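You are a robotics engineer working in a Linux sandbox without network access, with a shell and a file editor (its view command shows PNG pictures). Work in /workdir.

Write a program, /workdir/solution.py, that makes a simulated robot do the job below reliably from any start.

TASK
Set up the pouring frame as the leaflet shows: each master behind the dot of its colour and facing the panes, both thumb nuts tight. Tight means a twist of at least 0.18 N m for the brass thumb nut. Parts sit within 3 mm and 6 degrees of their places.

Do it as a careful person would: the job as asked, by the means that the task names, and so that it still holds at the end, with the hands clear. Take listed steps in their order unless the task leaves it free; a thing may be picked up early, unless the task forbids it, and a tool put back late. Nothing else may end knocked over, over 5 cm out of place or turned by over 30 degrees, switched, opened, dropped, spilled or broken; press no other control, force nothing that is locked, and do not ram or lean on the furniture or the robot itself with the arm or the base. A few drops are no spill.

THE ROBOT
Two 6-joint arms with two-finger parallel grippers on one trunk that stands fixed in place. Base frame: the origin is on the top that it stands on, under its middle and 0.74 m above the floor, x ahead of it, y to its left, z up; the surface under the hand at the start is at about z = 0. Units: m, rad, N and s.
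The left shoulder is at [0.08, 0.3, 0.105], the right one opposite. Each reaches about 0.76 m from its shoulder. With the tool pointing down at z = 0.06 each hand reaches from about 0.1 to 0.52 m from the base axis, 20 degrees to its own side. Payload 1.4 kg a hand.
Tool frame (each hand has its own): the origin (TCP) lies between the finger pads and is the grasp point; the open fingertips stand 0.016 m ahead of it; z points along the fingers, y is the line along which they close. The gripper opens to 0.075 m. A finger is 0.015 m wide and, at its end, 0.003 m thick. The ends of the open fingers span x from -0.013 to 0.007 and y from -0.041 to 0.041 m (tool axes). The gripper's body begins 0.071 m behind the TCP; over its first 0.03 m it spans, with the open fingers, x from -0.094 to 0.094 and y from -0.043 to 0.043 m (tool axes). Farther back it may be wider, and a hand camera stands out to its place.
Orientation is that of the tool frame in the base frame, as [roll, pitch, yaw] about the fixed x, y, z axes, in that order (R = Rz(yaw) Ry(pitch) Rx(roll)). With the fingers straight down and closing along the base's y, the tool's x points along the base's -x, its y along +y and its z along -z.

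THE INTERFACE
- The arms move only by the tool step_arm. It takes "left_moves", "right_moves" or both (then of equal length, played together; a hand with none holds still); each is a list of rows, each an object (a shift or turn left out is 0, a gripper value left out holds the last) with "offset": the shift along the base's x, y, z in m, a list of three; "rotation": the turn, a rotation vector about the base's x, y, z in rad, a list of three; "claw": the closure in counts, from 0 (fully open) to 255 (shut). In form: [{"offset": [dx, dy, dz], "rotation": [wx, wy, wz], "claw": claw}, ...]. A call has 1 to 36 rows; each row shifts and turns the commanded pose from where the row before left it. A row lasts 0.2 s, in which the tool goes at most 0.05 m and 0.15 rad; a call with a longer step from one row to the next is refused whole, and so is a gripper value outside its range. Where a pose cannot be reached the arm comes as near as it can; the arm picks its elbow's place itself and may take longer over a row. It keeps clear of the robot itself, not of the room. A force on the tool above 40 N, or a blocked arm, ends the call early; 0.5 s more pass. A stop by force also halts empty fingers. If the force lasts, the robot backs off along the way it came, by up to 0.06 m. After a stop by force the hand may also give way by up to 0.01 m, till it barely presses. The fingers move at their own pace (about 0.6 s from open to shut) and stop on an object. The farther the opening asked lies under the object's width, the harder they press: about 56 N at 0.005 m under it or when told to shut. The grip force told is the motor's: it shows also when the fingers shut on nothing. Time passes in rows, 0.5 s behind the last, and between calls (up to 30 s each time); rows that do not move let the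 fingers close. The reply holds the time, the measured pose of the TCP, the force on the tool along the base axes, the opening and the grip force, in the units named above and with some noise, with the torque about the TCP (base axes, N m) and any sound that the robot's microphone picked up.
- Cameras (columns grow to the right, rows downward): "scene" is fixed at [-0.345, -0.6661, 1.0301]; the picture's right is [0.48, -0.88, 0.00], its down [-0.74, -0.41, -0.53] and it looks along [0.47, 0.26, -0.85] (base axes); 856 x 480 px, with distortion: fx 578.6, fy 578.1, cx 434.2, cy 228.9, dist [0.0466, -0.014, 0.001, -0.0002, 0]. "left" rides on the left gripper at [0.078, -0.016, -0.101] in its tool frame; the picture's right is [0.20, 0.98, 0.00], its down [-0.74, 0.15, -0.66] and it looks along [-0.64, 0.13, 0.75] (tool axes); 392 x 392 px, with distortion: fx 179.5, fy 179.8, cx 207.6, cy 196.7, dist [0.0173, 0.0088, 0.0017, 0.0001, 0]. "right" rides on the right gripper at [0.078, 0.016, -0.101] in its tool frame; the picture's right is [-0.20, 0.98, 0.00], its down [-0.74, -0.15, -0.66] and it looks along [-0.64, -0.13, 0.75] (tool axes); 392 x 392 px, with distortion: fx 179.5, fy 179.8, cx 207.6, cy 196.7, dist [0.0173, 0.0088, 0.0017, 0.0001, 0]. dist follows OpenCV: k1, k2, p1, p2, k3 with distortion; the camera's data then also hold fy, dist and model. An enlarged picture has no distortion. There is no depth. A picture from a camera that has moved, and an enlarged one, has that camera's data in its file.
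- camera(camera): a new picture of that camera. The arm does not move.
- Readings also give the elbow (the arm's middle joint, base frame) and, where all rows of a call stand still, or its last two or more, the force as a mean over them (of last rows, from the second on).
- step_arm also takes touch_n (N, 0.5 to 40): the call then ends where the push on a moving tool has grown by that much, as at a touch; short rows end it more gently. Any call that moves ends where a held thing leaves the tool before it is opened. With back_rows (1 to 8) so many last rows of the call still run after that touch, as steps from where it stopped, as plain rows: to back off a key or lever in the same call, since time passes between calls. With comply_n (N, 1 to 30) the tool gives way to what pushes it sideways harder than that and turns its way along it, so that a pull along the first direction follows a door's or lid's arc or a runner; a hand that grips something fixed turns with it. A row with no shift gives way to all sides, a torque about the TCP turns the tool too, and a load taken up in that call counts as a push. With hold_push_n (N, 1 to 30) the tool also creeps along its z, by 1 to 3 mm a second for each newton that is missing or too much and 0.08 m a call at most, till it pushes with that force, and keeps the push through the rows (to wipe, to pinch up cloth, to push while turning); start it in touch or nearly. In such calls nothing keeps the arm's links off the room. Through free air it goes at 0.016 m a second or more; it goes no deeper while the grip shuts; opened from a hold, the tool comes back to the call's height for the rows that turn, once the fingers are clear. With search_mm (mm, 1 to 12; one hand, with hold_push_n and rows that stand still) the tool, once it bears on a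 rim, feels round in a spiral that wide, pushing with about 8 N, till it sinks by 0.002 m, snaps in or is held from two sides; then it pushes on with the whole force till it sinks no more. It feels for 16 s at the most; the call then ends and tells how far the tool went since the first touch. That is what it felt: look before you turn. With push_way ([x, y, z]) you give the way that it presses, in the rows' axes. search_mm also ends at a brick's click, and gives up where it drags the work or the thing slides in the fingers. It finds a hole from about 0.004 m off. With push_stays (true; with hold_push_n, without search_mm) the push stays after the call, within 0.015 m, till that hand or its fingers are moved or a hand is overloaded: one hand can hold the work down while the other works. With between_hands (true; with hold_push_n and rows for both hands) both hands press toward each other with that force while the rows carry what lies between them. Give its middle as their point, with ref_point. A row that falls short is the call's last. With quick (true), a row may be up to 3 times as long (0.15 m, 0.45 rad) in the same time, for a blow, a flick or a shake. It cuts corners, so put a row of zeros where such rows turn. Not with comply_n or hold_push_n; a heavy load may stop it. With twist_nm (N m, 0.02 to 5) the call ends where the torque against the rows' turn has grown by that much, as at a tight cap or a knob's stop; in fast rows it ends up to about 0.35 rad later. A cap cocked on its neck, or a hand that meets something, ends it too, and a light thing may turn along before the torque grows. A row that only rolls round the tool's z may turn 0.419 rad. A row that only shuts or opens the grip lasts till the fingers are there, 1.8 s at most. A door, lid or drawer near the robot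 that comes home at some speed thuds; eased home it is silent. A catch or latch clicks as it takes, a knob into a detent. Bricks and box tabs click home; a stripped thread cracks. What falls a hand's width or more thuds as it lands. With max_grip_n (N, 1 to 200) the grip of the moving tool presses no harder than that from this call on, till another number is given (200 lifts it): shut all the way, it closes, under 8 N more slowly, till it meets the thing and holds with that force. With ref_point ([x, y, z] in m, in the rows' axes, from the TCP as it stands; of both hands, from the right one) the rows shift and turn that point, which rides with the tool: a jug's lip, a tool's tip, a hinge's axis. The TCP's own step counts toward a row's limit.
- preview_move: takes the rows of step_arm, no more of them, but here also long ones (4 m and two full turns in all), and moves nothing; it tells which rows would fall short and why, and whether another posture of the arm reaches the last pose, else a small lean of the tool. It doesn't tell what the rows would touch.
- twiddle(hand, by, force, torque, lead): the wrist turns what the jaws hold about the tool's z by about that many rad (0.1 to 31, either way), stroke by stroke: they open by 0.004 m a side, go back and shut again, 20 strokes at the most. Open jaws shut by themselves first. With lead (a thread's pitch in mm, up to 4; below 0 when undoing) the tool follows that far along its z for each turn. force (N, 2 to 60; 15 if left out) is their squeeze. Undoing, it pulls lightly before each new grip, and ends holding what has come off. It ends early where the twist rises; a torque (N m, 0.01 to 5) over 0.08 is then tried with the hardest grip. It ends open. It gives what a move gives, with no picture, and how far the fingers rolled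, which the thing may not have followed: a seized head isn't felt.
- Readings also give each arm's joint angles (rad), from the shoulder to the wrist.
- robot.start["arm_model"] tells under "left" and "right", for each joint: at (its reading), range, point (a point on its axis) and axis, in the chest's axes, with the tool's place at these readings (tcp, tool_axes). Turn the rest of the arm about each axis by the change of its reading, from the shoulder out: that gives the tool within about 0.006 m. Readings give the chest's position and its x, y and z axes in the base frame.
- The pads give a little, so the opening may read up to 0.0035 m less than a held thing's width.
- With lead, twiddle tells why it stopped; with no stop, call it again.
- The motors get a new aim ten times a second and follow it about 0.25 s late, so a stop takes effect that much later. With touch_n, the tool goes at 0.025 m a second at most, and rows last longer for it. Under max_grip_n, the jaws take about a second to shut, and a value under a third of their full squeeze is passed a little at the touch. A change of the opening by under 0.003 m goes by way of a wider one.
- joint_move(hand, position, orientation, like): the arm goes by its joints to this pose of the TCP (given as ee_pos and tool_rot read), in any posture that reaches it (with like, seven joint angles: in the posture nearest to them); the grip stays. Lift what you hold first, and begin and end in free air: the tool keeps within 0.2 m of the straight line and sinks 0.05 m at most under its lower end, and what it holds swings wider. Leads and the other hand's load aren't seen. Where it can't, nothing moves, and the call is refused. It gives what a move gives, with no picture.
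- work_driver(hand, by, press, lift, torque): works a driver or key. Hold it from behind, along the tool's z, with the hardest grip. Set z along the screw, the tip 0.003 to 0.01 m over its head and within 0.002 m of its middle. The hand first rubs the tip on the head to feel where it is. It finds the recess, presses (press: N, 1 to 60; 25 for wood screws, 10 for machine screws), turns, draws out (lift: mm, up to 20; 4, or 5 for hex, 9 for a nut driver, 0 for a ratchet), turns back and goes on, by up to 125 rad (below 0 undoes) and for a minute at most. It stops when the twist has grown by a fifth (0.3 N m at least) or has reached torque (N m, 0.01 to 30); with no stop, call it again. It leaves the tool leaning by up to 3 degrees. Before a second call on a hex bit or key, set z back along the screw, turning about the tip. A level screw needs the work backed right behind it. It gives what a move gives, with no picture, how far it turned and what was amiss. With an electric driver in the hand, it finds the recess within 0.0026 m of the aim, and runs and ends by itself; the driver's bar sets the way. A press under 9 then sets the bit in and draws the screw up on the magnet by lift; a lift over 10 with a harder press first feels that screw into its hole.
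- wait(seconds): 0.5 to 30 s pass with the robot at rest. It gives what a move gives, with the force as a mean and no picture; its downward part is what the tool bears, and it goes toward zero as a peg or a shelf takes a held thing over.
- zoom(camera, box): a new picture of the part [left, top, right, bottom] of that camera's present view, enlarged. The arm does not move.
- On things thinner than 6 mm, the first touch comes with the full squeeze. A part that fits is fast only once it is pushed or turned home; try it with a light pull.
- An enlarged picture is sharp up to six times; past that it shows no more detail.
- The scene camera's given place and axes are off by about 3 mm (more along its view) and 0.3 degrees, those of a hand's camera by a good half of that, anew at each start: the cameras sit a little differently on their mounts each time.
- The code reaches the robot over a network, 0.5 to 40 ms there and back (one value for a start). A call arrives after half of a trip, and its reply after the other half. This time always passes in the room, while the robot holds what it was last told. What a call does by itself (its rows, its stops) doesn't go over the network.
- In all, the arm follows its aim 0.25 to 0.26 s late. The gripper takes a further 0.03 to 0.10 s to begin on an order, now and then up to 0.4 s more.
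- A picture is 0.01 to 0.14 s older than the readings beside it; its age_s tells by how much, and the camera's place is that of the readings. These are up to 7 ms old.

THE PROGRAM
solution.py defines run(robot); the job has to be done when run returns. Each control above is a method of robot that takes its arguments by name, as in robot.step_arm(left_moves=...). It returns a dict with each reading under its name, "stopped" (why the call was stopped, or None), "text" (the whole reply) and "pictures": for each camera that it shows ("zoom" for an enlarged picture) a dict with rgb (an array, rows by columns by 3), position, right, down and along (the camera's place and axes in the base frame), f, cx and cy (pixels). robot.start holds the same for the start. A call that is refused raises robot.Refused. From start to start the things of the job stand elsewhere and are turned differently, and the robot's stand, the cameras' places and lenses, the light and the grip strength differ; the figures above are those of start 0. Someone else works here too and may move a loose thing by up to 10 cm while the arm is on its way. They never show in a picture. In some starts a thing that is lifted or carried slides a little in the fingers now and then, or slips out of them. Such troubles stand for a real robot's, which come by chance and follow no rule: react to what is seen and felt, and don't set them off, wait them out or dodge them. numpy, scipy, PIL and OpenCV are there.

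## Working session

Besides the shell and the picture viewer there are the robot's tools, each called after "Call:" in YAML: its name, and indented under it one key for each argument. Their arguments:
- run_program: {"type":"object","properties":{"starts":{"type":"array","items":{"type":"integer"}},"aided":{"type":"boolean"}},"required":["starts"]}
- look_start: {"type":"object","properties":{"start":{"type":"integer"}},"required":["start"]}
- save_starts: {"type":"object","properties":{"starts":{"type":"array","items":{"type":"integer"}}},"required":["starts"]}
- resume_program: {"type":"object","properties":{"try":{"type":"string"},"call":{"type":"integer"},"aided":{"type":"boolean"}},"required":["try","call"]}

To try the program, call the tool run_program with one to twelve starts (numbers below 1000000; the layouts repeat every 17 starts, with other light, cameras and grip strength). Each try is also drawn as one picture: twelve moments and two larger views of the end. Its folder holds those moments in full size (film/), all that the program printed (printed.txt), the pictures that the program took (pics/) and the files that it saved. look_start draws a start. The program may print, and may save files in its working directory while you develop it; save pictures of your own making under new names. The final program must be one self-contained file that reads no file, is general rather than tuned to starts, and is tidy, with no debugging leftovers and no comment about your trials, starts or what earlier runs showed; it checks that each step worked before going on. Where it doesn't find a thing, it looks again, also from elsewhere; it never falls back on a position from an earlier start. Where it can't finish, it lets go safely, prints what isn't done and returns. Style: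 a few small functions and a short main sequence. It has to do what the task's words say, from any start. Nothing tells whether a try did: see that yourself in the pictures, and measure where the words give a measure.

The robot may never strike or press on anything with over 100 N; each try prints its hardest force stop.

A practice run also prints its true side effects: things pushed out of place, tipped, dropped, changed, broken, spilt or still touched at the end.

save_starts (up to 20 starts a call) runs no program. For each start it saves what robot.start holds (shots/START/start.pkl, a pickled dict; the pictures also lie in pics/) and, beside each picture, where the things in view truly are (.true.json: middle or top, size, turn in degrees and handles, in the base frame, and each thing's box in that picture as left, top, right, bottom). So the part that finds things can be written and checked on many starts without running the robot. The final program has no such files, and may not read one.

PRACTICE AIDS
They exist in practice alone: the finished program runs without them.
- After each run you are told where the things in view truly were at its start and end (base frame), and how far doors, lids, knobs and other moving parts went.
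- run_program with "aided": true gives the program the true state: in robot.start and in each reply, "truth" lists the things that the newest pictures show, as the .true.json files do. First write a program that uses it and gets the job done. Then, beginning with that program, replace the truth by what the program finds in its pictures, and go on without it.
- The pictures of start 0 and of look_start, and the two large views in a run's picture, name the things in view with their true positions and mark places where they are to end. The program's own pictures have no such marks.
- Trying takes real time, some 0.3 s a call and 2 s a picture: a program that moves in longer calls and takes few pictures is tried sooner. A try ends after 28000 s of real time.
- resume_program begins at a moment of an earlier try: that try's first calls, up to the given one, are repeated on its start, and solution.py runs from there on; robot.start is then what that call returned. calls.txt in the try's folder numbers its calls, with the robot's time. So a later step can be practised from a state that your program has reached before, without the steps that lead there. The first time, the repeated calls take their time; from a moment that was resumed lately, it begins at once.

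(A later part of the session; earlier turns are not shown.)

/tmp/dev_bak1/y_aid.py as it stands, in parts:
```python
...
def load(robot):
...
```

```bash
cd /workdir; cat dev/e_arm.py dev/f_sight.py
```

```text
# ---------------------------------------------------------------- cameras and arms

MOUNTS = {"left": pose(turn([-0.59938, -0.48795, 1.30454]), (0.07772, -0.016, -0.10148)),
          "right": pose(turn([-0.51501, -0.63291, 1.69051]), (0.07733, 0.01608, -0.1011))}
FULLY_OPEN = 0.075


class Camera:
    """The fixed camera."""

    doubt = spread(0.3, 3)

    def __init__(self, robot, name):
        self.robot, self.name, self.wide = robot, name, View(robot.start["pictures"][name])

    @property
    def pose(self):
        return self.wide.T

    @property
    def eye(self):
        return self.pose

    def screens(self):
        return []

    def view(self, points=None, margin=0.0):
        """A new picture, enlarged round the points (base frame); None where they are out of sight."""
        size = np.array(self.wide.rgb.shape[1::-1])
        low, high = np.zeros(2), size
        if points is not None:
            points = act(inv(self.eye), points)
            uv, scale = self.wide.pixels(points), self.wide.f / np.median(norm(points, axis=1))
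            low, high = np.maximum(uv.min(0) - margin * scale, 0), np.minimum(uv.max(0) + margin * scale, size)
            if (high - low).min() < 4:
                return None
            half = np.minimum(np.maximum(high - low, size * max(1 / 6, scale * MM / 4)), size) / 2
            middle = np.clip((low + high) / 2, half, size - half)
            low, high = middle - half, middle + half
        reply = self.robot.zoom(camera=self.name, box=[int(round(v)) for v in (*low, *high)])
        return View(reply["pictures"]["zoom"])


class Arm(Camera):
    """One arm with its hand camera. Its pose is the tool's true pose, as far as that is known."""

    known = sure = True

    def __init__(self, robot, name):
        super().__init__(robot, name)
        self.model, self.mount, self.load, self.mishaps = Calibration(BASES[name]), MOUNTS[name], None, []
        self.note(robot.start)
        self.aim, self.fell_short = self.read, False

    @property
    def pose(self):
        return self.model.tool(self.q)

    @property
    def eye(self):
        return self.pose @ self.mount

    @property
    def doubt(self):
        count = len(self.model.sightings)
        return spread(4, 15) if count == 0 else spread(1.5, 8) if count < 4 else spread(0.4, 3)

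    def screens(self):
        return [(FINGER, self.pose @ np.diag([1, s, 1, 1]) @ shift(y=self.width / 2)) for s in (1, -1)]

    def note(self, reply):
        turned = Rotation.from_euler("xyz", reply[self.name + "_tool_rot"]).as_matrix()
        self.read = pose(turned, reply[self.name + "_ee_pos"] - BASES[self.name])
        self.q, self.width, self.reply = inverse(self.read), reply[self.name + "_gripper_width"], reply

    def send(self, rows, **options):
        """Plays the rows; False where a call ended early."""
        for k in range(0, len(rows), 36):
            try:
                self.note(self.robot.step_arm(**{self.name + "_moves": rows[k:k + 36]}, **options))
            except self.robot.Refused as refusal:
                self.aim = self.read
                raise Trouble("a move was refused (%s)" % refusal)
            self.fell_short = any("out of reach" in key for key in self.reply)
            if self.reply["stopped"] or self.fell_short:
                self.aim = self.read
                break
        if self.load and (self.width < 1.5 * MM or "left the tool" in (self.reply["stopped"] or "")):
            part, self.load = self.load, None
            part.lose()
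            raise Trouble("the %s slipped out of the fingers" % part.name)
        return not (self.reply["stopped"] or self.fell_short)

    def follow(self, path, pace=0.04, trust=1.0, **options):
        """Goes through the joint angles, in straight lines; trust is the share of the last miss to make up for."""
        poses = [nudge(self.aim, trust * offset(self.aim, self.read)), *forward(np.atleast_2d(path))[0]]
        steps = offset(np.array(poses[:-1]), np.array(poses[1:]))
        lengths = np.maximum(norm(steps[:, :3], axis=1) / (2.6 * pace), norm(steps[:, 3:], axis=1) / pace) + 1e-6
        ends = np.r_[0, np.cumsum(lengths)]
        t = np.linspace(0, 1, int(ends[-1] * 1.25) + 2)
        marks = np.interp(t - 0.25 * np.sin(2 * np.pi * t) / (2 * np.pi), ends / ends[-1], np.arange(len(ends)))
        legs = np.minimum(marks.astype(int), len(steps) - 1)
        stops = [nudge(poses[k], (m - k) * steps[k]) for m, k in zip(marks, legs)]
        self.aim = stops[-1]
        return self.send([{"offset": (B - A)[:3, 3].tolist(), "rotation": turn_vector(B[:3, :3] @ A[:3, :3].T).tolist()}
                          for A, B in zip(stops, stops[1:])], **options)

    def glide(self, T, pace=0.02, trust=0.6, **options):
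        return self.follow(self.model.joints(T), pace, trust, **options)

    def settle(self, T, tolerance=1 * MM):
        """Goes straight to T and corrects until the tool is there; a posture that is not reached is shunned for a while."""
        first = 0.6 if norm(offset(self.aim, self.read)[3:]) < 3 * MM else 1.0
        for trust in (first, 0.7, 0.6, 0.5, 0.5, 0.4, 0.4, 0.4, 0.3, 0.3):
            self.glide(T, trust=trust)
            miss = offset(T, self.pose)
            if norm(miss[3:]) < tolerance and norm(miss[:3]) < tolerance * 8:
                break
        arrived = norm(miss[3:]) < tolerance + 2 * MM
        self.mishaps += [self.model.joints(T)] * (not arrived)
        if self.fell_short and norm(miss[3:]) > 8 * MM:
            raise Trouble("the %s arm cannot take the posture" % self.name)
        return arrived

    def set_jaws(self, width):
        self.send([{"claw": int(round(255 * np.clip(1 - width / FULLY_OPEN, 0, 1)))}])

    def shut_on(self, width):
        """Shuts the fingers; tells whether they hold something of that width."""
        self.set_jaws(0)
        return max(width - 5 * MM, 1.5 * MM) < self.width < width + 3 * MM


# ---------------------------------------------------------------- looking

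SURE, LIKELY, SEEN = 0.8, 0.68, 0.55


class Thing:
    """Its seat is its last measured pose on its holder (a thing, an arm, or None for the table), its anchor the
    seat that it should have, met how well it matched when it was found, and near where it was lost from view."""

    def __init__(self, name, shape):
        self.name, self.shape, self.met = name, shape, 0.0
        self.holder = self.seat = self.anchor = self.near = None

    @property
    def known(self):
        return self.seat is not None and (self.holder is None or self.holder.known)

    @property
    def sure(self):
        return self.holder.sure if self.holder else self.met >= SURE

    @property
    def fallen(self):
        return self.holder is None and bool(tilt_of(self.anchor) > (3 if self.shape is PLATE else 20) * DEG)

    @property
    def ground(self):
        return np.eye(4) if self.holder is None else self.holder.pose

    @property
    def pose(self):
        return self.ground @ self.seat

    def put(self, seat, holder=None):
        self.holder, self.seat, self.anchor = holder, seat, seat

    def seen_at(self, T):
        self.seat = inv(self.ground) @ T

    def mistrust(self):
        self.near, self.met = act(self.pose, self.shape.middle) * (1, 1, 0), 0.0

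    def lose(self):
        self.mistrust()
        self.put(None)


class Part(Thing):
    """home: its place on a board, if it has one; haunts: the places into which it may have slid when it is lost;
    rescued: whether it lay on its side when it was last picked."""

    def __init__(self, name):
        super().__init__(name, KINDS[name].shape)
        self.kind, self.home, self.haunts, self.slack = KINDS[name], None, [], None
        self.rescued = self.tight = False

    @property
    def approaches(self):
        return self.kind.turns if self.fallen else self.kind.approaches

    @property
    def grips(self):
        return self.kind.rescues if self.fallen else self.kind.grips

    def turns_for(self, place):
        askew = self.rescued if isinstance(self.holder, Arm) else self.fallen
        return self.kind.drops if askew and place.holder else self.kind.turns

    def stands_true(self):
        """Whether it was seen upright and right down in its place, and facing the right way."""
        miss = offset(self.anchor, self.seat)
        return norm(miss[:2]) < 3 * DEG and (self.kind.round or abs(miss[2]) < 4 * DEG) and miss[5] < 1.7 * MM

    def lodge(self, seat, board):
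        self.home = Place(board, seat, 11 * MM)
        self.put(seat, board)


class Place(Thing):
    """A seat for a part; sink is how far the part goes in there."""

    def __init__(self, holder, seat, sink):
        super().__init__("place", None)
        self.put(seat, holder)
        self.sink = sink


def seen_from(A, B, doubt):
    """A covariance of the pose A as one of the pose B, where both are one body."""
    J = adjoint(inv(B) @ A)
    return J @ doubt @ J.T


def lying_doubt(shape, T, degrees, millimetres):
    """Covariance of a pose on the table, from the doubts in its heading and in the place of its middle."""
    return seen_from(shift(*act(T, shape.middle)), T, spread((0.5, 0.5, degrees), (millimetres, millimetres, 1.2)))


def loose_doubt(shape, degrees, millimetres):
    """Covariance of a pose that may be off in any way."""
    return seen_from(shift(*shape.middle), np.eye(4), spread(degrees, millimetres))


def match(camera, shape, guesses, doubt, reach=0.0, screens=(), views=None):
    """Fits a shape near the best of the guessed poses in a new picture: (pose, information, share of its edges met)."""
    eye = camera.eye
    views = [v for v in views or [camera.view(act(guesses[0], shape.points), reach + 4 * MM)] if v]
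    if not views:
        return guesses[0], np.zeros((6, 6)), 0.0
    for view in views:
        view.screens = [(s, inv(eye) @ T, 1 * MM) for s, T in camera.screens() + list(screens)
                        if view.overlaps(act(inv(eye) @ T, s.points))]
    starts = [inv(eye) @ guess for guess in guesses]
    trials = [slide_into_place(views[0], shape, starts, reach, doubt)] if reach else zip(starts, starts)
    fits = [fit_edges(views, shape, C, expected, doubt) for expected, C in trials]
    if reach and 0.4 < fits[0][2] < 0.9:
        C = slide_into_place(views[0], shape, [fits[0][0]], 0.7 * reach, doubt)[1]
        fits.append(fit_edges(views, shape, C, trials[0][0], doubt))
    C, info, met = max(fits, key=lambda fit: fit[2])
    return eye @ C, info, met


def find_mount(arm, views):
    """Finds how the camera sits on the hand from the outline of the open fingers."""
    C, doubt = inv(MOUNTS[arm.name]), seen_from(MOUNTS[arm.name], np.eye(4), spread(0.15, 1.7))
    slid = slide_into_place(views[0], OPEN_FINGERS, [C], 5 * MM, doubt)[1]
    C, _, met = fit_edges(views, OPEN_FINGERS, slid, C, doubt)
    if met > 0.5:
        arm.mount = inv(C)


def is_sighted(room, arm, thing, again=False):
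    """Measures the frame or a board from this hand. As they lie flat and stay put, that also teaches the arm its errors."""
    astray = spread((0, 0, 0.15), (1, 1, 0)) if thing is room.frame else spread((0, 0, 1.5), (7, 7, 0))
    guess, doubt = thing.anchor, seen_from(arm.pose, thing.anchor, arm.doubt) + astray
    if again:
        guess, doubt = thing.pose, seen_from(arm.pose, thing.pose, spread(0.25, 1.2))
    sizes = np.sqrt(np.diag(doubt))
    swings = np.array((0,) if sizes[2] < DEG else (0, -0.75, 0.75, -1.5, 1.5)) * sizes[2] / DEG
    T, info, met = match(arm, thing.shape.joined(room.riders(thing)), swung(guess, guess[:3, 3], UP, swings),
                         doubt, 2.5 * sizes[3:].max(), room.screens(thing))
    if met > SEEN:
        C = inv(arm.eye) @ T
        tool = thing.anchor @ inv(C) @ inv(arm.mount)
        arm.model.learn(arm.q, tool, seen_from(thing.anchor, tool, inv(info + inv(spread(20, 100))) + astray))
        thing.seen_at(arm.eye @ C)
    if met > SURE and thing is not room.frame:
        thing.anchor, thing.met = level(thing.pose), met
    return met > SEEN


def sight(room, arm, thing):
    if not is_sighted(room, arm, thing):
        thing.mistrust()
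        raise Trouble("the %s is not where it was seen" % thing.name)


def sight_nearby(room, arm, point):
    for thing in room.slabs_under(point, 0.03):
        if not isinstance(thing, Part):
            is_sighted(room, arm, thing)


def slid_to(A, B, middle):
    """The pose nearest to B that a part reaches from A without tilting or rising."""
    heading = turn_vector(B[:3, :3] @ A[:3, :3].T)[2]
    return flat(*act(B, middle)[:2], heading) @ shift(*-act(A, middle)[:2]) @ A


def is_seen(room, arm, part, reach):
    """Measures a part where it should be; False where it is not seen there."""
    if part.holder and not is_sighted(room, arm, part.holder):
        return False
    guess, doubt, on_board = part.ground @ part.anchor, part.kind.play, part.holder not in (None, room.frame)
    guesses = [guess] + [part.pose] * part.rescued + swung(guess, guess[:3, 3], guess[:3, 1], (-7, 7)) * on_board
    if part.holder:
        reach = 4 * MM * (on_board or part.name in MASTERS)
    else:
        doubt = lying_doubt(part.shape, guess, 6 if part.fallen else 3, reach / MM)
    if part.fallen:
        sight_nearby(room, arm, act(guess, part.shape.middle))
    T, _, met = match(arm, part.shape, guesses, doubt, reach, room.screens(part))
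    if met < (LIKELY if part.fallen and part.kind.round else SEEN):
        return False
    part.seen_at(T)
    if part.fallen:
        part.put(slid_to(guess, T, part.shape.middle))
    elif part.holder is None:
        part.anchor = level(T, guess[2, 3])
    elif on_board and tilt_of(T) > 4 * DEG:
        part.anchor = part.seat
    return True


def locate(room, arm, part, again):
    """Measures a part that is to be picked. On a board, the board tells its place and the grip tells if it is there."""
    if part.holder:
        if not (again and is_sighted(room, arm, part.holder, again)):
            sight(room, arm, part.holder)
        part.seat = part.anchor
    elif not is_seen(room, arm, part, (5 if again or part.fallen else 20) * MM):
        part.lose()
        raise Trouble("the %s is not where it was seen" % part.name)


def locate_load(room, arm):
    """Measures how the part sits between the fingers. A heavy one may have crept toward the fingertips, and one that
    fits poorly may have slid in any way."""
    part = arm.load
    guess, pinch, screens = arm.pose @ part.anchor, arm.pose @ PINCH, room.screens(part)
    views = [arm.view(act(guess, part.shape.points), 8 * MM)]
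    T, _, met = match(arm, part.shape, [guess], seen_from(pinch, guess, part.slack), 0, screens, views)
    searches = []
    if part.shape in (DIVIDER, PLATE):
        searches.append(([shift(*d * MM * pinch[:3, 2]) @ guess for d in (3, 6, 9, 12)], 0, 0))
    if 0 < met < 0.5 and part.shape is not PANE:
        swings = swung(guess, pinch[:3, 3], pinch[:3, 1], (0, -4, 4, -8, 8, -13, 13))
        searches.append((swings, spread((0.7, 6, 0.5), (5, 0.4, 5)), 10 * MM))
    for guesses, doubt, reach in searches:
        slid, _, better = match(arm, part.shape, guesses, seen_from(pinch, guess, part.slack + doubt), reach, screens, views)
        if better > max(met + 0.05, SURE):
            T, met, part.anchor = slid, better, inv(arm.pose) @ slid
    if met > 0.45:
        part.seen_at(T)


def in_plane(pinch, A, B):
    """The slide between the pads that comes nearest to taking a part from the pose A to the pose B."""
    return nudge(PINCH, offset(pinch, B @ inv(A) @ pinch) * (0, 1, 0, 1, 0, 1)) @ inv(PINCH)


def height_error(room, arm, part):
    """How far a part on the frame is seen above where it should be."""
    guess = part.ground @ part.anchor
    T, _, met = match(arm, part.shape, [guess], spread(1, (0.5, 0.5, 3)), 6 * MM, room.screens(part))
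    return (T - guess)[2, 3] if met > 0.5 else np.inf
```

View /workdir/runs/028_start88/film.png

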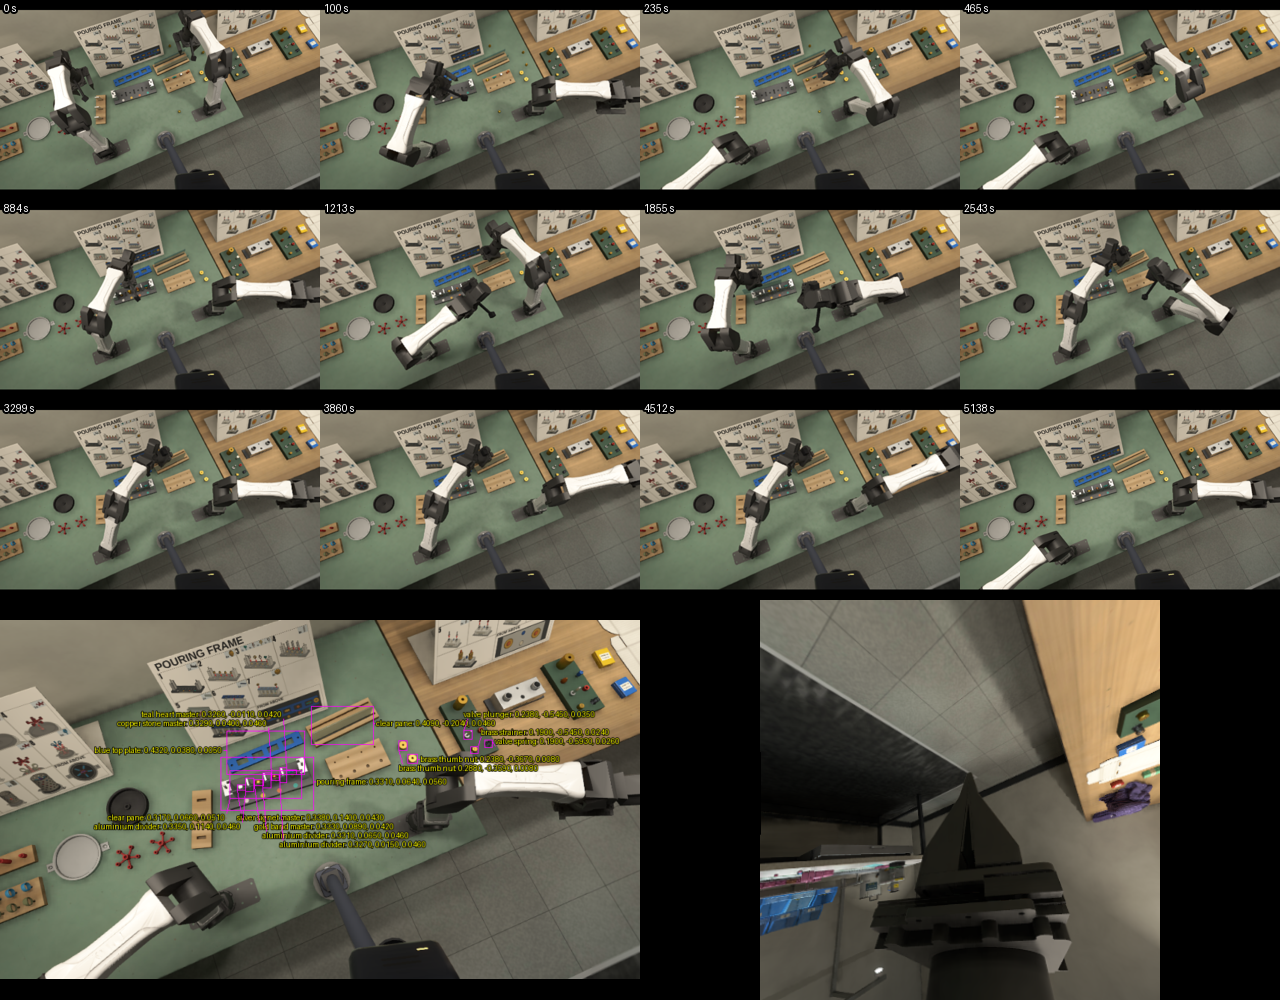

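```bash
cd /workdir; wc -l runs/028_start88/calls.txt; head -5 runs/028_start88/calls.txt; grep -n -i -E "left the tool|stopped" runs/028_start88/calls.txt | head -20; ls runs/028_start88/pics | wc -l; ls runs/028_start88/pics | tail -8; cat dev/fake.py; cat dev/q2.py; cat dev/mont.py dev/mm.py
```

```text
3805 runs/028_start88/calls.txt
1 1.0 s step_arm
2 3.1 s step_arm
3 3.2 s zoom
4 8.3 s step_arm
5 8.4 s zoom
2354
991_zoom.json
991_zoom.png
995_zoom.json
995_zoom.png
998_zoom.json
998_zoom.png
999_zoom.json
999_zoom.png
# offline check of planning only: perfect robot, no pictures.  args: starts (>=100: jittered variants of start%17... ) or run names
exec(open('/workdir/dev/lib.py').read())
import json,time,glob,builtins
NAMES={'sprue former':'former','band master':'gold','signet master':'silver','stone master':'copper','heart master':'teal','aluminium divider':'divider','clear pane':'pane','top plate':'plate','thumb nut':'nut'}
class Fake:
    class Refused(Exception): pass
    def __init__(s,start): s.start=start; s.r={k:v for k,v in start.items() if k!='pictures'}; s.r['stopped']=None; s.rows=0; s.hold=.026
    def step_arm(s,**k):
        for h in BASES:
            for row in k.get(h+'_moves',[]):
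                s.rows+=1
                assert norm(row.get('offset',0))<=.05 and norm(row.get('rotation',0))<=.15, row
                s.r[h+'_ee_pos']=np.array(s.r[h+'_ee_pos'])+row.get('offset',0)
                s.r[h+'_tool_rot']=(Rotation.from_rotvec(row.get('rotation',[0,0,0]))*Rotation.from_euler('xyz',s.r[h+'_tool_rot'])).as_euler('xyz')
                if 'claw' in row: s.r[h+'_gripper_width']=max(.075*(1-row['claw']/255),s.hold if row['claw']==255 else 0)
        return dict(s.r)
def sight(*a): return True
is_seen=locate=locate_load=look_again=confirm=sight
def lower(arm,goal,*e): arm.glide(goal@inv(arm.load.seat)); return True
def stroke(arm,nut,tools,*a): OUT.append('%s%dx%d'%(arm.name[0].upper(),np.degrees(np.arccos(-tools[0][2,2])),len(tools))); return .1
def height_error(*a): return 0
def watch_load(*a): pass
def bare_spots(room,part):
    r=norm(part.shape.points-part.shape.middle,axis=1).max()+.02
    spots=[p for p in GROUND[::8,::8].reshape(-1,3) if norm(p-MIDDLE)<.25 and norm(p)>.06+r and all((np.abs(act(inv(t.pose),p))[:2]>t.shape.points.max(0)[:2]+r).any() for t in room.others(part) if not t.holder)]
    return sorted(spots,key=lambda p:norm(p-MIDDLE))[:120]
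_detour=detour
def detour(*a):
    c,s=_detour(*a); OUT.append('RELAY%.0f'%(tilt_of(s.pose)/DEG)); return c,s
_route=Room.route; OUT=[]
def route(self,arm,goal):
    names=['own','baseL','footL','baseR','footR','o1','o2','o3','p0','p1','p2','p3','p4','p5','table']+[t.name for t in self.others(arm.load) for _ in t.shape.boxes]
    try: path,pace=_route(self,arm,goal)
    except Trouble:
        g=self.gaps(arm,np.array([arm.q,goal]),arm.width,arm.load)[0]; OUT.append('FAIL%s%s'%([names[k] for k in g.argmin(1)],g.min(1)*1e3)); raise
    g,b=self.gaps(arm,path,arm.width,arm.load); i,k=np.unravel_index(g.argmin(),g.shape)
    if g.min()<.004: OUT.append('[%s %.0f @%d/%d]'%(names[k],g.min()*1e3,i,len(path)))
    if b.max()>.03: OUT.append('[back %.0f]'%(b.max()*1e3))
    return path,pace
Room.route=route
_pick=pick
def pick(room,arm,part,grip):
    arm.robot.hold=grip[1]; OUT.append('%s:%s%d'%(part.name[:2],arm.name[0].upper(),np.degrees(np.arccos(-grip[0][2,2])))+('!' if grip[2]>3.9 else '')); _pick(room,arm,part,grip); arm.robot.hold0=grip[1]
def world(s):
    rng=np.random.default_rng(s); jit=s>=17; s%=17
    robot=Fake(pickle.load(open(f'shots/{s}/start.pkl','rb'))); room=Room(robot); tr={}
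    for p in room.things: p.put(None)
    for c in ('scene','left','right'):
        for t in json.load(open(f'shots/{s}/pics/000_{c}.true.json'))['things']: tr[(t['name'],*t['centre'])]=t
    W=flat(*rng.normal(0,.012,2)*jit,rng.normal(0,.02)*jit)
    for t in tr.values():
        if 'pouring frame'==t['name']: room.frame.put(W@truth_pose(t))
        for k,n in NAMES.items():
            if k in t['name'] and not t['tilt']: [p for p in room.named(n) if p.seat is None][0].put(W@truth_pose(t,0 if n=='divider' else 90))
    for b,ps,x in (('master board',[room.named(n)[0] for n in MASTERS],-.0242),('divider board',room.named('divider'),0),('pane board',room.named('pane'),0)):
        ok=[p for p in ps if p.seat is not None]
        if len(ok)<len(ps): ps[2].put(ok[0].pose@inv(ok[1].pose)@ok[0].pose if len(ok)==2 and ok[0].pose[0,3]>ok[1].pose[0,3] else ok[1].pose@inv(ok[0].pose)@ok[1].pose)
        B=room.named(b)[0]; B.put(flat(*np.mean([p.pose[:2,3] for p in ps],0),yaw_of(ps[0].pose))@shift(x))
        for p in ps: p.lodge(inv(B.pose)@p.pose,B)
    if room.named('plate')[0].seat is None: room.named('plate')[0].put(room.frame.pose@shift(.12))
    for p in room.things:
        while p.seat is None:
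            q=np.array([rng.uniform(.1,.45),room.frame.pose[1,3]-rng.uniform(.2,.5),0])
            if norm(q-BASES['right'])>.14 and norm(q)>.11 and all((np.abs(act(inv(t.pose),q))[:2]>t.shape.points.max(0)[:2]+.035).any() for t in room.others()): p.put(flat(*q[:2]))
        p.met=1
    room.back=max(act(t.pose,t.shape.points)[:,0].max() for t in room.others() if t.name in SLAB_TINTS)+.02; room.dots=['silver','gold','copper','teal']
    for a in room.arms:
        if jit: a.model.adopt(rng.normal(0,.7,len(a.model.SIZES))*np.r_[np.ones(12),.1,.1,.3,np.ones(6)])
    return robot,room
if __name__=='__main__':
  for s in sys.argv[1:]:
    if '_' in s: room=room_from(s,robot=Fake); robot=room.scene.robot
    else: robot,room=world(int(s))
    for a in room.arms: a.follow(jpath(a.q,PARKED[a.name]))
    t0=time.time(); OUT.clear()
    def persist(room,step,*a): return step(room,*a)
    try:
        assemble(room)
        for n in room.named('nut'): tighten(room,n)
    except Trouble as e: OUT.append('XXX(%s)'%e)
    print(s,*[o for i,o in enumerate(OUT) if o!=OUT[i-1] or ':' in o],'%.0fs'%(time.time()-t0),flush=True)
exec(open('/workdir/dev/fake.py').read().split("if __name__")[0])
room=room_from('027_start9',robot=Fake)
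for a in room.arms: a.follow(jpath(a.q,PARKED[a.name]))
for p,y in zip(room.named('former'),CELLS): p.put(shift(0,y*MM,9*MM),room.frame)
s=room.named('silver')[0]
def detour(*a):
    c,st=_detour(*a); OUT.append('RELAY%.0f c%.0f %s'%(tilt_of(st.pose)/DEG,c.min(),st.pose[:2,3])); return c,st
for yaw in (0,90,180,270):
    s.put(flat(.195,-.037,yaw*DEG)@s.shape.resting(0,0,0,87)); s.met=1
    t0=time.time(); OUT.clear()
    for k in range(5):
        try:
            if s.holder is not room.frame: fit_next(room)
        except Trouble as e: OUT.append(str(e)); room.attempt+=1
    print(yaw,OUT,time.time()-t0)
import sys,cv2,numpy as np,glob
def mont(ims,cols,out='/workdir/dev/v/a.jpg',scale=1):
    ims=[cv2.resize(i,None,fx=scale,fy=scale,interpolation=cv2.INTER_AREA if scale<1 else cv2.INTER_CUBIC) if scale!=1 else i for i in ims]
    h=max(i.shape[0] for i in ims);w=max(i.shape[1] for i in ims)
    ims=[cv2.copyMakeBorder(i,0,h-i.shape[0],0,w-i.shape[1],0) for i in ims]
    while len(ims)%cols: ims.append(ims[0]*0)
    cv2.imwrite(out,np.vstack([np.hstack(ims[i:i+cols]) for i in range(0,len(ims),cols)]),[1,92])
if __name__=='__main__':
    d,cols,scale=sys.argv[1],int(sys.argv[2]),float(sys.argv[3])
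    d=glob.glob(f'/workdir/runs/{d}*')[0]
    ims=[]
    for n in sys.argv[4:]:
        f=sorted(glob.glob(f'{d}/pics/{int(n):03d}_*.png'))[0]; im=cv2.imread(f); cv2.putText(im,n,(3,14),0,.5,(0,0,255),1); ims.append(im)
    mont(ims,cols,scale=scale)
import sys,cv2,glob
from mont import mont
ims=[]
for n in sys.argv[3:]:
    if '_' in n: d=glob.glob(f'/workdir/runs/{n}')[0]; continue
    im=cv2.imread(f'{d}/m{int(n):03d}.jpg'); im=cv2.resize(im,None,fx=392/im.shape[0],fy=392/im.shape[0]); c=(im.shape[1]-392)//2; im=im[:,c:c+392].copy(); cv2.putText(im,d.split('start')[1]+':'+n,(3,14),0,.5,(0,0,255),1); ims.append(im)
mont(ims,int(sys.argv[1]),scale=float(sys.argv[2]))
```

```bash
cd /workdir; cat dev/c_shapes.py
```

```text
CELLS, WALLS, GROOVES, STUDS = (75, 25, -25, -75), (50, 0, -50), (14.4, -14.4), (109, -109)
DOTS, DECK, PILLAR_TOP, PLATE_TOP, THREAD_TOP, STUD_TOP = -31, 16, 86, 96, 101.5, 112
MASTER_HOLES, DIVIDER_SLOTS, PANE_SLOTS = (66, 22, -22, -66), (-55, 0, 55), (-20.8, 20.8)


def frame_shape():
    loops = [ring(7, DECK, DOTS, y) for y in CELLS] + [ring(5.35, DECK, 0, y) for y in CELLS]
    loops += [rect(13.4, 4.4, DECK, 0, y) for y in WALLS]
    half = [(21.7, 118.9), (21.7, 97.2), (18.2, 97.2), (18.2, 105.4), (10.6, 105.4), (10.6, 97.2)]
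    lines, covers = [], []
    for s in (1, -1):
        loops += [outline([(x, s * y) for x, y in half + [(-x, y) for x, y in half[::-1]]], 85.8),
                  ring(2, STUD_TOP, 0, s * 109, 12)]
        lines += [box([x], [s * y], (18, 85)) for x in (-21.8, 21.8) for y in (97.1, 119)]
        covers += [box((-21.7, 21.7), (s * 97.2, s * 118.9), (DECK, 85.8)), lathe([(3, 86), (3, 111.5)], 0, s * 109, 8)]
    return Shape([box((-41.7, 41.7), (-127.8, 127.8), (0, 15.7))], loops, lines, covers)


def master_shapes():
    stem = lathe([(1.5, 0), (2, 0.6), (2, 18)], n=8)
    band = [np.vstack([slab(disc(11.1, 28.7), 4.4), slab(disc(11.55, 28.7), 2.4)]), stem]
    rim, bore = disc(11.8, 28.7), disc(8.9, 28.7)
    thick, inner = (np.interp(p[:, 1], (17.4, 28.7, 40), (2.3, 2.1, 5)) for p in (rim, bore))
    signet = [np.vstack([slab(rim, thick), box((-4.2, 4.2), (-5.2, 5.2), [41.2])]), stem]
    stone = [slab(disc(11.1, 28.7), 2), lathe([(2.8, 39.3), (5.15, 45.5), (3.8, 47)], n=8), stem]
    a = np.linspace(-1.4, 2.3, 12)
    lobes = [np.r_[np.c_[6.4 + 6.5 * np.sin(a), 32.3 + 6.5 * np.cos(a)], [(1.1, 18)]] * (s, 1) for s in (1, -1)]
    return {"gold": Shape(band, [face(disc(9.8, 28.7), x) for x in (-4.4, 4.4)]),
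            "silver": Shape(signet, [face(bore, inner), face(bore, -inner)]),
            "copper": Shape(stone, [face(disc(9.75, 28.7), x) for x in (-2, 2)]),
            "teal": Shape([stem], lines=[face(lobe, x) for lobe in lobes for x in (-2.95, 2.95)],
                          covers=[slab(np.r_[lobe, [(0, 18)]], 2.95) for lobe in lobes])}


FRAME, MASTERS = frame_shape(), master_shapes()
FORMER = Shape([lathe([(3.3, 0), (4, 0.7), (4, 7)]), lathe([(7.95, 6.9), (7.95, 15.9), (4.85, 22)])], [ring(3.53, 22)])
NUT = Shape([lathe([(8, 0), (8, 6)]), lathe([(12.9, 5.9), (12.9, 14.9), (12.15, 16)])], [ring(3.3, 16), ring(12.15, 16)])
DIVIDER = Shape([box((-2.75, 2.75), (-11.8, 11.8), (0.2, 79.8))])
PANE = Shape([box((-1.8, 1.8), (-102.8, 102.8), (0.2, 69.8))], clear=True)
PLATE = Shape([box((-21.7, 21.7), (-118.7, 118.7), (0.2, 9.75))],
              [rect(10, 17, 10, 0, y) for y in CELLS] + [ring(3.45, 10, 0, y) for y in STUDS], clear=True,
              covers=[box(xs, ys, (0.2, 9.75)) for xs, ys in [((s * 10, s * 21.7), (-92, 92)) for s in (1, -1)]
                      + [((-21.7, 21.7), ys) for ys in ((-118.7, -92), (-58, -42), (-8, 8), (42, 58), (92, 118.7))]])
MASTER_BOARD = Shape([box((-45.9, 45.9), (-90, 90), (0, 13.9))],
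                     [ring(r, 14, x, y) for y in MASTER_HOLES for x, r in ((-24.2, 4.6), (24.2, 3.2))])
DIVIDER_BOARD = Shape([box((-84.9, 84.9), (-27.85, 27.85), (0, 14.9))])
PANE_BOARD = Shape([box((-36.85, 36.85), (-110.9, 110.9), (0, 14.9))])
BOARDS = {"master board": MASTER_BOARD, "divider board": DIVIDER_BOARD, "pane board": PANE_BOARD}

FINGER = Shape(covers=[np.vstack([box((x, 6.2), (0, t), [z]) for x, t, z in rows]) for rows in (
    [(-5.5, 2.6, 15.5), (-29.3, 7.4, -12.1), (-38.4, 11.8, -22.6)],
    [(-38.4, 11.8, -22.6), (-64, 20, -41), (-93, 25, -51), (-93, 28, -62)])])
FINGER_EDGE = np.array([(6.15, 52.71, -30.84), (6.19, 44.89, -12.12), (6.24, 40.06, 14.46), (6.24, 37.5, 14.46),
                        (-6.44, 37.5, 14.18), (-38.41, 38.88, -22.59)]) * MM
OPEN_FINGERS = Shape(lines=[FINGER_EDGE, FINGER_EDGE * [1, -1, 1]])


# ---------------------------------------------------------------- how each kind of part is handled

PINCH = shift(z=11 * MM)
FLATWISE, STEEP = (0, 0, 90), (60, 75, 90, 105, 120)


def grips(width, floor, closing="y", lean=30, places=(0,), cost=0.0):
    """Ways to hold a part across its width, the fingertips down to floor: (tool pose on the part, width, cost)."""
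    ways = []
    for a, along in itertools.product(np.arange(-lean, lean + 1, 7.5) * DEG, places):
        spot = shift(along * MM, 0, (floor + 4.5 * np.cos(a) + 6 * abs(np.sin(a))) * MM)
        tool = flat(0, 0, np.pi / 2 if closing == "x" else 0) @ spot @ pose(turn([0, np.pi + a, 0])) @ inv(PINCH)
        ways.append((tool, width * MM, cost + a ** 2 + (along / 50) ** 2))
    return ways


def all_round(width, waist, closing=(0, 0, 0), angles=np.arange(0, 181, 7.5), cost=0.0):
    """Ways to hold a fallen part across its waist, at these angles to its axis; where it lies low, with the pads' end
    or corner. The fingers close along its y, turned by the closing angles."""
    centre = pose(turn(np.array(closing) * DEG), UP * waist * MM)
    spots = [(0, 0), (0, 1.5), (0, 3)] + [(s * x, z) for s in (1, -1) for x, z in ((2, 1.5), (3.5, 2.5), (4.5, 3.3))]
    return [(centre @ pose(turn([0, np.pi + a * DEG, 0]) @ turn(UP * flip)) @ inv(PINCH @ shift(x * MM, 0, z * MM)),
             width * MM, cost + abs(x) + 2 * z) for a in angles for flip in (0, np.pi) for x, z in spots]


def master(name, ways, width, waist, thickness, rest):
    """A master that has fallen is held across its ring, either way, or is moved by its stem."""
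    rescues = all_round(width, waist) + all_round(thickness, waist, FLATWISE) + all_round(4, 7, angles=STEEP)
    rescues += [way for a in (50, -50) for way in all_round(23, waist, (a, 0, 0), STEEP)] * (name != "teal")
    return Kind(MASTERS[name], 9, 2, ways, (rest,), rescues)


class Kind:
    """sink: how far it goes into its place; turns: in how many ways it can be turned there; rests: the tilts at which
    it can lie on the table; rescues: its grips when it has fallen over."""

    def __init__(self, shape, sink, turns, ways, rests=(), rescues=()):
        self.shape, self.sink, self.grips, self.rests, self.rescues = shape, sink * MM, ways, rests, rescues or ways
        self.turns = np.array([flat(0, 0, 2 * np.pi * k / turns) for k in range(turns)])
        self.round, small = turns > 2, shape.points.max() < 0.05
        # A round part can be taken a little askew, as it comes straight between the pads; a former drops into its hole so.
        sways = swung(np.eye(4), act(ways[0][0], PINCH[:3, 3]), (1, 0, 0), (0, -15, 15) if self.round else (0,))
        leans = swung(np.eye(4), UP * 1.5 * MM, (0, 1, 0), (0, -7.5, 7.5, -15, 15) if shape is FORMER else (0,))
        self.approaches, self.drops = (np.vstack([self.turns @ T for T in tilts]) for tilts in (sways, leans))
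        self.play = (spread((1.5, 1.5, 5), 0.7) if self.round else spread((3, 3, 5), 0.5) if small
                     else spread((0.7, 1.5, 0.4), (0.5, 1, 0.5)))
        self.slack = spread((0.7, 0.15, 0.5), (0.2, 0.4, 0.2)) if shape is PANE else spread((0.7, 2, 0.5), (1.5, 0.4, 1.5))


KINDS = {
    "former": Kind(FORMER, 7, 24, grips(16, 8.5, lean=45), (0, 90, 117, 180),
                   all_round(16, 12) + all_round(16, 15, cost=4) + all_round(22, 11, (90, 0, 0), STEEP)),
    "gold": master("gold", grips(9, 27, "x", 45) + grips(23, 23, cost=1), 23, 28.7, 9, 90),
    "silver": master("silver", grips(11, 28, "x", 45) + grips(23, 23, cost=1), 23, 28.7, 8, 87),
    "copper": master("copper", grips(10, 35, "x", 45, cost=1) + grips(22, 23), 22, 28.7, 6, 86),
    "teal": master("teal", grips(6, 25, "x", 45) + grips(26, 27, cost=1), 26, 32.3, 6, 90),
    "divider": Kind(DIVIDER, 10, 2, grips(6, 62, "x", 45) + grips(24, 64, lean=45, cost=8), (0, 90),
                    all_round(24, 70) + all_round(6, 70, FLATWISE) + all_round(24, 40, angles=STEEP) + all_round(24, 10, angles=STEEP)),
    "pane": Kind(PANE, 70, 2, grips(4, 57, "x", 45, (-75, -68, -32, -25, -18, 18, 25, 32, 68, 75))),
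    "plate": Kind(PLATE, 26, 2, grips(44, 1.8, "x", places=(-25, 0, 25)), (0,),
                  [way for floor in (1.8, 3.5, 5) for way in grips(44, floor, "x", 45, (-40, -20, 0, 20, 40), 3 * floor)]),
    "nut": Kind(NUT, 10.5, 24, grips(26, 4), (0, 50, 90, 104, 180), all_round(26, 11)),
}
COUNTS = {"former": 4, "divider": 3, "pane": 2, "nut": 2}
```

```bash
cd /workdir; python3 - <<'E'
import json,glob,numpy as np
calls=[l.split() for l in open('runs/028_start88/calls.txt')]
for c in calls:
    n=int(c[0]); t=float(c[1])
    if c[3]=='zoom' and 1500<t<2750:
        j=json.load(open(f'runs/028_start88/pics/{n:03d}_zoom.json'))
        print(n,int(t),np.round(j['position'],2).tolist(),end=' | ')
E
```

```text
Traceback (most recent call last):
  File "<stdin>", line 6, in <module>
FileNotFoundError: [Errno 2] No such file or directory: 'runs/028_start88/pics/1130_zoom.json'
```

```bash
cd /workdir; ls runs/028_start88/pics | sort -n | head -12; cat runs/028_start88/pics/999_zoom.json; grep zoom runs/028_start88/calls.txt | head -6; grep -c zoom runs/028_start88/calls.txt
```

```text
000_left.json
000_left.png
000_right.json
000_right.png
000_scene.json
000_scene.png
003_zoom.json
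003_zoom.png
006_zoom.json
006_zoom.png
009_zoom.json
009_zoom.png
{"position": [0.1798, -0.1192, 0.3146], "right": [-0.5854, 0.5053, -0.6339], "down": [0.2151, 0.8507, 0.4795], "along": [0.7816, 0.1443, -0.6068], "f": 463.8, "cx": 251.4, "cy": 440.0, "age_s": 0.03}3 3.2 s zoom
5 8.4 s zoom
8 11.6 s zoom
10 16.8 s zoom
11 16.9 s zoom
12 17.9 s zoom
1174
```

```bash
cd /workdir; cat > dev/tz.py <<'E'
import json,glob,sys,numpy as np,os
d=glob.glob(f'/workdir/runs/{sys.argv[1]}*')[0]; a,b=map(float,sys.argv[2:4])
calls=[l.split() for l in open(d+'/calls.txt') if 'zoom' in l]
fs=sorted(glob.glob(d+'/pics/*_zoom.json'),key=lambda f:int(os.path.basename(f).split('_')[0]))
last=None
for c,f in zip(calls,fs):
    t=float(c[1])
    if a<t<b:
        p=np.array(json.load(open(f))['position']); n=os.path.basename(f).split('_')[0]
        if last is None or np.linalg.norm(p-last)>.015: print('\n',int(t),np.round(p,2).tolist(),end=' ')
        print(n,end=' '); last=p
E
python3 dev/tz.py 028_start88 1500 2750
```

```text
 1511 [0.35, 0.22, 0.2] 1188 1189 1192 1193 1212 
 1556 [0.08, -0.04, 0.32] 1215 1216 
 1559 [0.1, -0.05, 0.28] 1218 1219 
 1563 [0.07, -0.07, 0.28] 1221 1222 
 1568 [0.14, -0.03, 0.3] 1224 1225 
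 1578 [0.35, 0.22, 0.2] 1228 1229 1239 1240 1253 
 1614 [0.08, -0.04, 0.32] 1256 1257 
 1618 [0.1, -0.05, 0.28] 1259 1260 
 1622 [0.07, -0.07, 0.28] 1262 1263 
 1626 [0.14, -0.03, 0.3] 1265 1266 
 1636 [0.35, 0.22, 0.2] 1269 1270 
 1644 [0.35, 0.22, 0.18] 1281 1282 1291 
 1672 [0.08, -0.04, 0.32] 1294 1296 
 1675 [0.1, -0.05, 0.28] 1298 1299 
 1679 [0.07, -0.07, 0.28] 1301 1302 
 1684 [0.14, -0.03, 0.3] 1304 1305 
 1694 [0.35, 0.22, 0.2] 1308 1309 1312 1313 
 1721 [0.35, 0.22, 0.2] 1331 
 1730 [0.08, -0.04, 0.32] 1334 1335 
 1735 [0.12, -0.05, 0.26] 1337 1338 
 1738 [0.07, -0.06, 0.28] 1340 1341 
 1743 [0.12, -0.07, 0.27] 1343 1344 
 1752 [0.35, 0.22, 0.2] 1346 1347 
 1757 [0.35, 0.22, 0.18] 1354 1355 1366 
 1780 [0.08, -0.04, 0.33] 1369 1370 
 1783 [0.1, -0.05, 0.28] 1372 1373 
 1788 [0.07, -0.06, 0.28] 1375 1376 
 1792 [0.14, -0.03, 0.3] 1378 1379 
 1802 [0.35, 0.22, 0.2] 1382 1383 1394 1395 
 1843 [0.34, 0.24, 0.19] 1413 
 1852 [0.07, -0.04, 0.32] 1416 1417 
 1854 [0.06, -0.06, 0.32] 1420 1421 
 1857 [0.14, -0.03, 0.3] 1423 1424 
 1860 [0.08, 0.06, 0.28] 1426 1427 
 1872 [0.34, 0.24, 0.2] 1430 1431 
 1878 [0.35, 0.22, 0.18] 1439 1440 
 1910 [0.35, 0.22, 0.2] 1459 
 1920 [0.08, -0.04, 0.32] 1462 1463 
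 1923 [0.1, -0.05, 0.28] 1465 1466 
 1928 [0.08, -0.06, 0.28] 1468 1469 
 1932 [0.06, -0.03, 0.38] 1471 1472 
 1943 [0.35, 0.22, 0.2] 1475 1476 
 1948 [0.35, 0.23, 0.18] 1483 1484 1504 
 1990 [0.08, -0.04, 0.33] 1507 1508 
 1993 [0.1, -0.05, 0.28] 1510 1511 
 1996 [0.09, 0.06, 0.27] 1513 1514 
 2001 [0.13, 0.03, 0.4] 1516 1517 
 2011 [0.35, 0.23, 0.2] 1520 1521 
 2018 [0.35, 0.22, 0.18] 1531 1532 
 2054 [0.38, -0.06, 0.15] 1549 
 2064 [0.14, -0.22, 0.23] 1553 1554 
 2068 [0.1, -0.3, 0.25] 1556 1557 
 2070 [0.11, -0.26, 0.22] 1559 1560 
 2074 [0.11, -0.23, 0.25] 1562 1563 
 2085 [0.38, -0.06, 0.15] 1566 1567 
 2089 [0.38, -0.06, 0.12] 1573 1574 1589 
 2117 [0.14, -0.22, 0.23] 1591 1592 
 2120 [0.09, -0.26, 0.25] 1594 1595 
 2122 [0.1, -0.3, 0.25] 1597 1598 
 2124 [0.11, -0.26, 0.22] 1600 1601 
 2138 [0.38, -0.06, 0.12] 1604 1605 1607 1608 1622 
 2161 [0.14, -0.22, 0.23] 1624 1625 
 2164 [0.09, -0.26, 0.25] 1627 1628 
 2167 [0.08, -0.19, 0.25] 1630 1631 
 2170 [0.16, -0.17, 0.21] 1633 1634 
 2182 [0.38, -0.06, 0.12] 1638 1639 1650 1651 1666 
 2218 [0.14, -0.22, 0.23] 1668 1669 
 2221 [0.09, -0.26, 0.25] 1671 1672 
 2224 [0.08, -0.2, 0.25] 1674 1675 
 2227 [0.16, -0.17, 0.21] 1677 1678 
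 2238 [0.38, -0.06, 0.12] 1681 1682 1693 1694 1709 
 2273 [0.14, -0.22, 0.24] 1711 1712 
 2276 [0.09, -0.26, 0.25] 1714 1715 
 2280 [0.08, -0.2, 0.25] 1717 1718 
 2282 [0.16, -0.17, 0.21] 1720 1721 
 2294 [0.38, -0.06, 0.12] 1725 1726 1737 1738 1753 
 2330 [0.14, -0.22, 0.23] 1755 1756 
 2334 [0.09, -0.26, 0.26] 1758 1759 
 2337 [0.08, -0.2, 0.25] 1761 1762 
 2339 [0.16, -0.17, 0.21] 1764 1765 
 2351 [0.38, -0.06, 0.12] 1768 1769 1780 1781 1796 
 2387 [0.14, -0.22, 0.24] 1798 1799 
 2390 [0.09, -0.25, 0.25] 1801 1802 
 2393 [0.08, -0.2, 0.25] 1804 1805 
 2396 [0.16, -0.17, 0.21] 1807 1808 
 2408 [0.38, -0.06, 0.12] 1811 1812 
 2416 [0.38, -0.05, 0.09] 1824 1825 1839 
 2437 [0.14, -0.22, 0.24] 1841 1842 
 2441 [0.09, -0.26, 0.25] 1844 1845 
 2444 [0.08, -0.2, 0.25] 1847 1848 
 2447 [0.16, -0.17, 0.21] 1850 1851 
 2458 [0.38, -0.05, 0.1] 1854 1855 1866 1867 1873 
 2481 [0.14, -0.22, 0.23] 1875 1876 
 2484 [0.09, -0.24, 0.22] 1878 1879 
 2486 [0.08, -0.2, 0.25] 1881 1882 
 2491 [0.18, -0.31, 0.27] 1884 1885 
 2506 [0.38, -0.06, 0.1] 1888 1889 1900 1901 1915 
 2535 [0.14, -0.22, 0.24] 1917 1918 
 2538 [0.09, -0.24, 0.22] 1920 1921 
 2540 [0.08, -0.2, 0.25] 1923 1924 
 2543 [0.16, -0.17, 0.21] 1927 1928 
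 2554 [0.38, -0.05, 0.1] 1931 1932 1943 1944 
 2575 [0.38, -0.06, 0.14] 1954 
 2583 [0.09, -0.25, 0.25] 1956 1957 
 2585 [0.12, -0.21, 0.2] 1959 1960 
 2587 [0.09, -0.2, 0.24] 1962 1963 
 2590 [0.09, -0.22, 0.27] 1965 1966 
 2604 [0.38, -0.06, 0.14] 1969 1970 
 2608 [0.38, -0.06, 0.09] 1976 1977 1990 
 2626 [0.14, -0.22, 0.24] 1992 1993 
 2630 [0.09, -0.26, 0.25] 1995 1996 
 2633 [0.08, -0.2, 0.25] 1998 1999 
 2636 [0.16, -0.17, 0.21] 2001 2002 
 2647 [0.38, -0.06, 0.1] 2005 2006 2009 2010 2020 
 2667 [0.14, -0.22, 0.23] 2022 2023 
 2670 [0.09, -0.26, 0.25] 2025 2026 
 2673 [0.08, -0.2, 0.25] 2028 2029 
 2676 [0.16, -0.17, 0.21] 2031 2032 
 2687 [0.38, -0.06, 0.1] 2036 2037 2048 2049 2057 
 2712 [0.14, -0.22, 0.23] 2059 2060 
 2715 [0.1, -0.26, 0.26] 2062 2063 
 2718 [0.08, -0.2, 0.25] 2065 2066 
 2723 [0.18, -0.31, 0.27] 2068 2069 
 2738 [0.38, -0.05, 0.1] 2072 2073 2084 2085 
```

```bash
cd /workdir; python3 dev/tz.py 028_start88 1150 1515
```

```text
 1154 [0.34, -0.04, 0.24] 960 961 972 973 991 
 1200 [0.4, -0.31, 0.16] 995 
 1210 [0.18, -0.12, 0.31] 998 999 
 1213 [0.1, -0.06, 0.25] 1002 1003 
 1215 [0.08, -0.05, 0.29] 1005 1006 
 1219 [0.1, -0.06, 0.32] 1008 1009 
 1230 [0.4, -0.31, 0.17] 1012 1013 
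 1238 [0.4, -0.31, 0.14] 1024 1025 1033 
 1265 [0.09, -0.13, 0.2] 1036 1037 
 1279 [0.4, -0.31, 0.15] 1041 1042 1047 1048 
 1318 [0.23, 0.15, 0.33] 1063 
 1328 [0.24, 0.11, 0.3] 1066 1067 1068 
 1350 [0.4, -0.31, 0.17] 1074 
 1351 [0.4, -0.31, 0.15] 1077 
 1374 [0.31, -0.25, 0.34] 1096 1097 
 1394 [0.38, -0.06, 0.16] 1102 
 1402 [0.38, -0.06, 0.11] 1113 
 1415 [0.38, -0.06, 0.16] 1129 
 1419 [0.35, 0.22, 0.23] 1131 
 1428 [0.08, -0.04, 0.32] 1135 1136 
 1431 [0.1, -0.05, 0.28] 1138 1139 
 1434 [0.06, -0.03, 0.38] 1141 1142 
 1439 [0.12, -0.05, 0.26] 1144 1145 
 1451 [0.35, 0.22, 0.23] 1148 1149 
 1455 [0.35, 0.22, 0.19] 1155 1156 1171 
 1486 [0.08, -0.04, 0.32] 1174 1175 
 1489 [0.1, -0.05, 0.28] 1177 1178 
 1494 [0.07, -0.07, 0.28] 1180 1181 
 1499 [0.1, 0.06, 0.27] 1183 1184 
 1511 [0.35, 0.22, 0.2] 1188 1189 1192 1193 
```

```bash
cd /workdir; python3 dev/mont.py 028_start88 4 1 1097 1102 1113 1129 1131 1136 1139 1142 1156 1175 1178 1216
```

```text
(no output)
```

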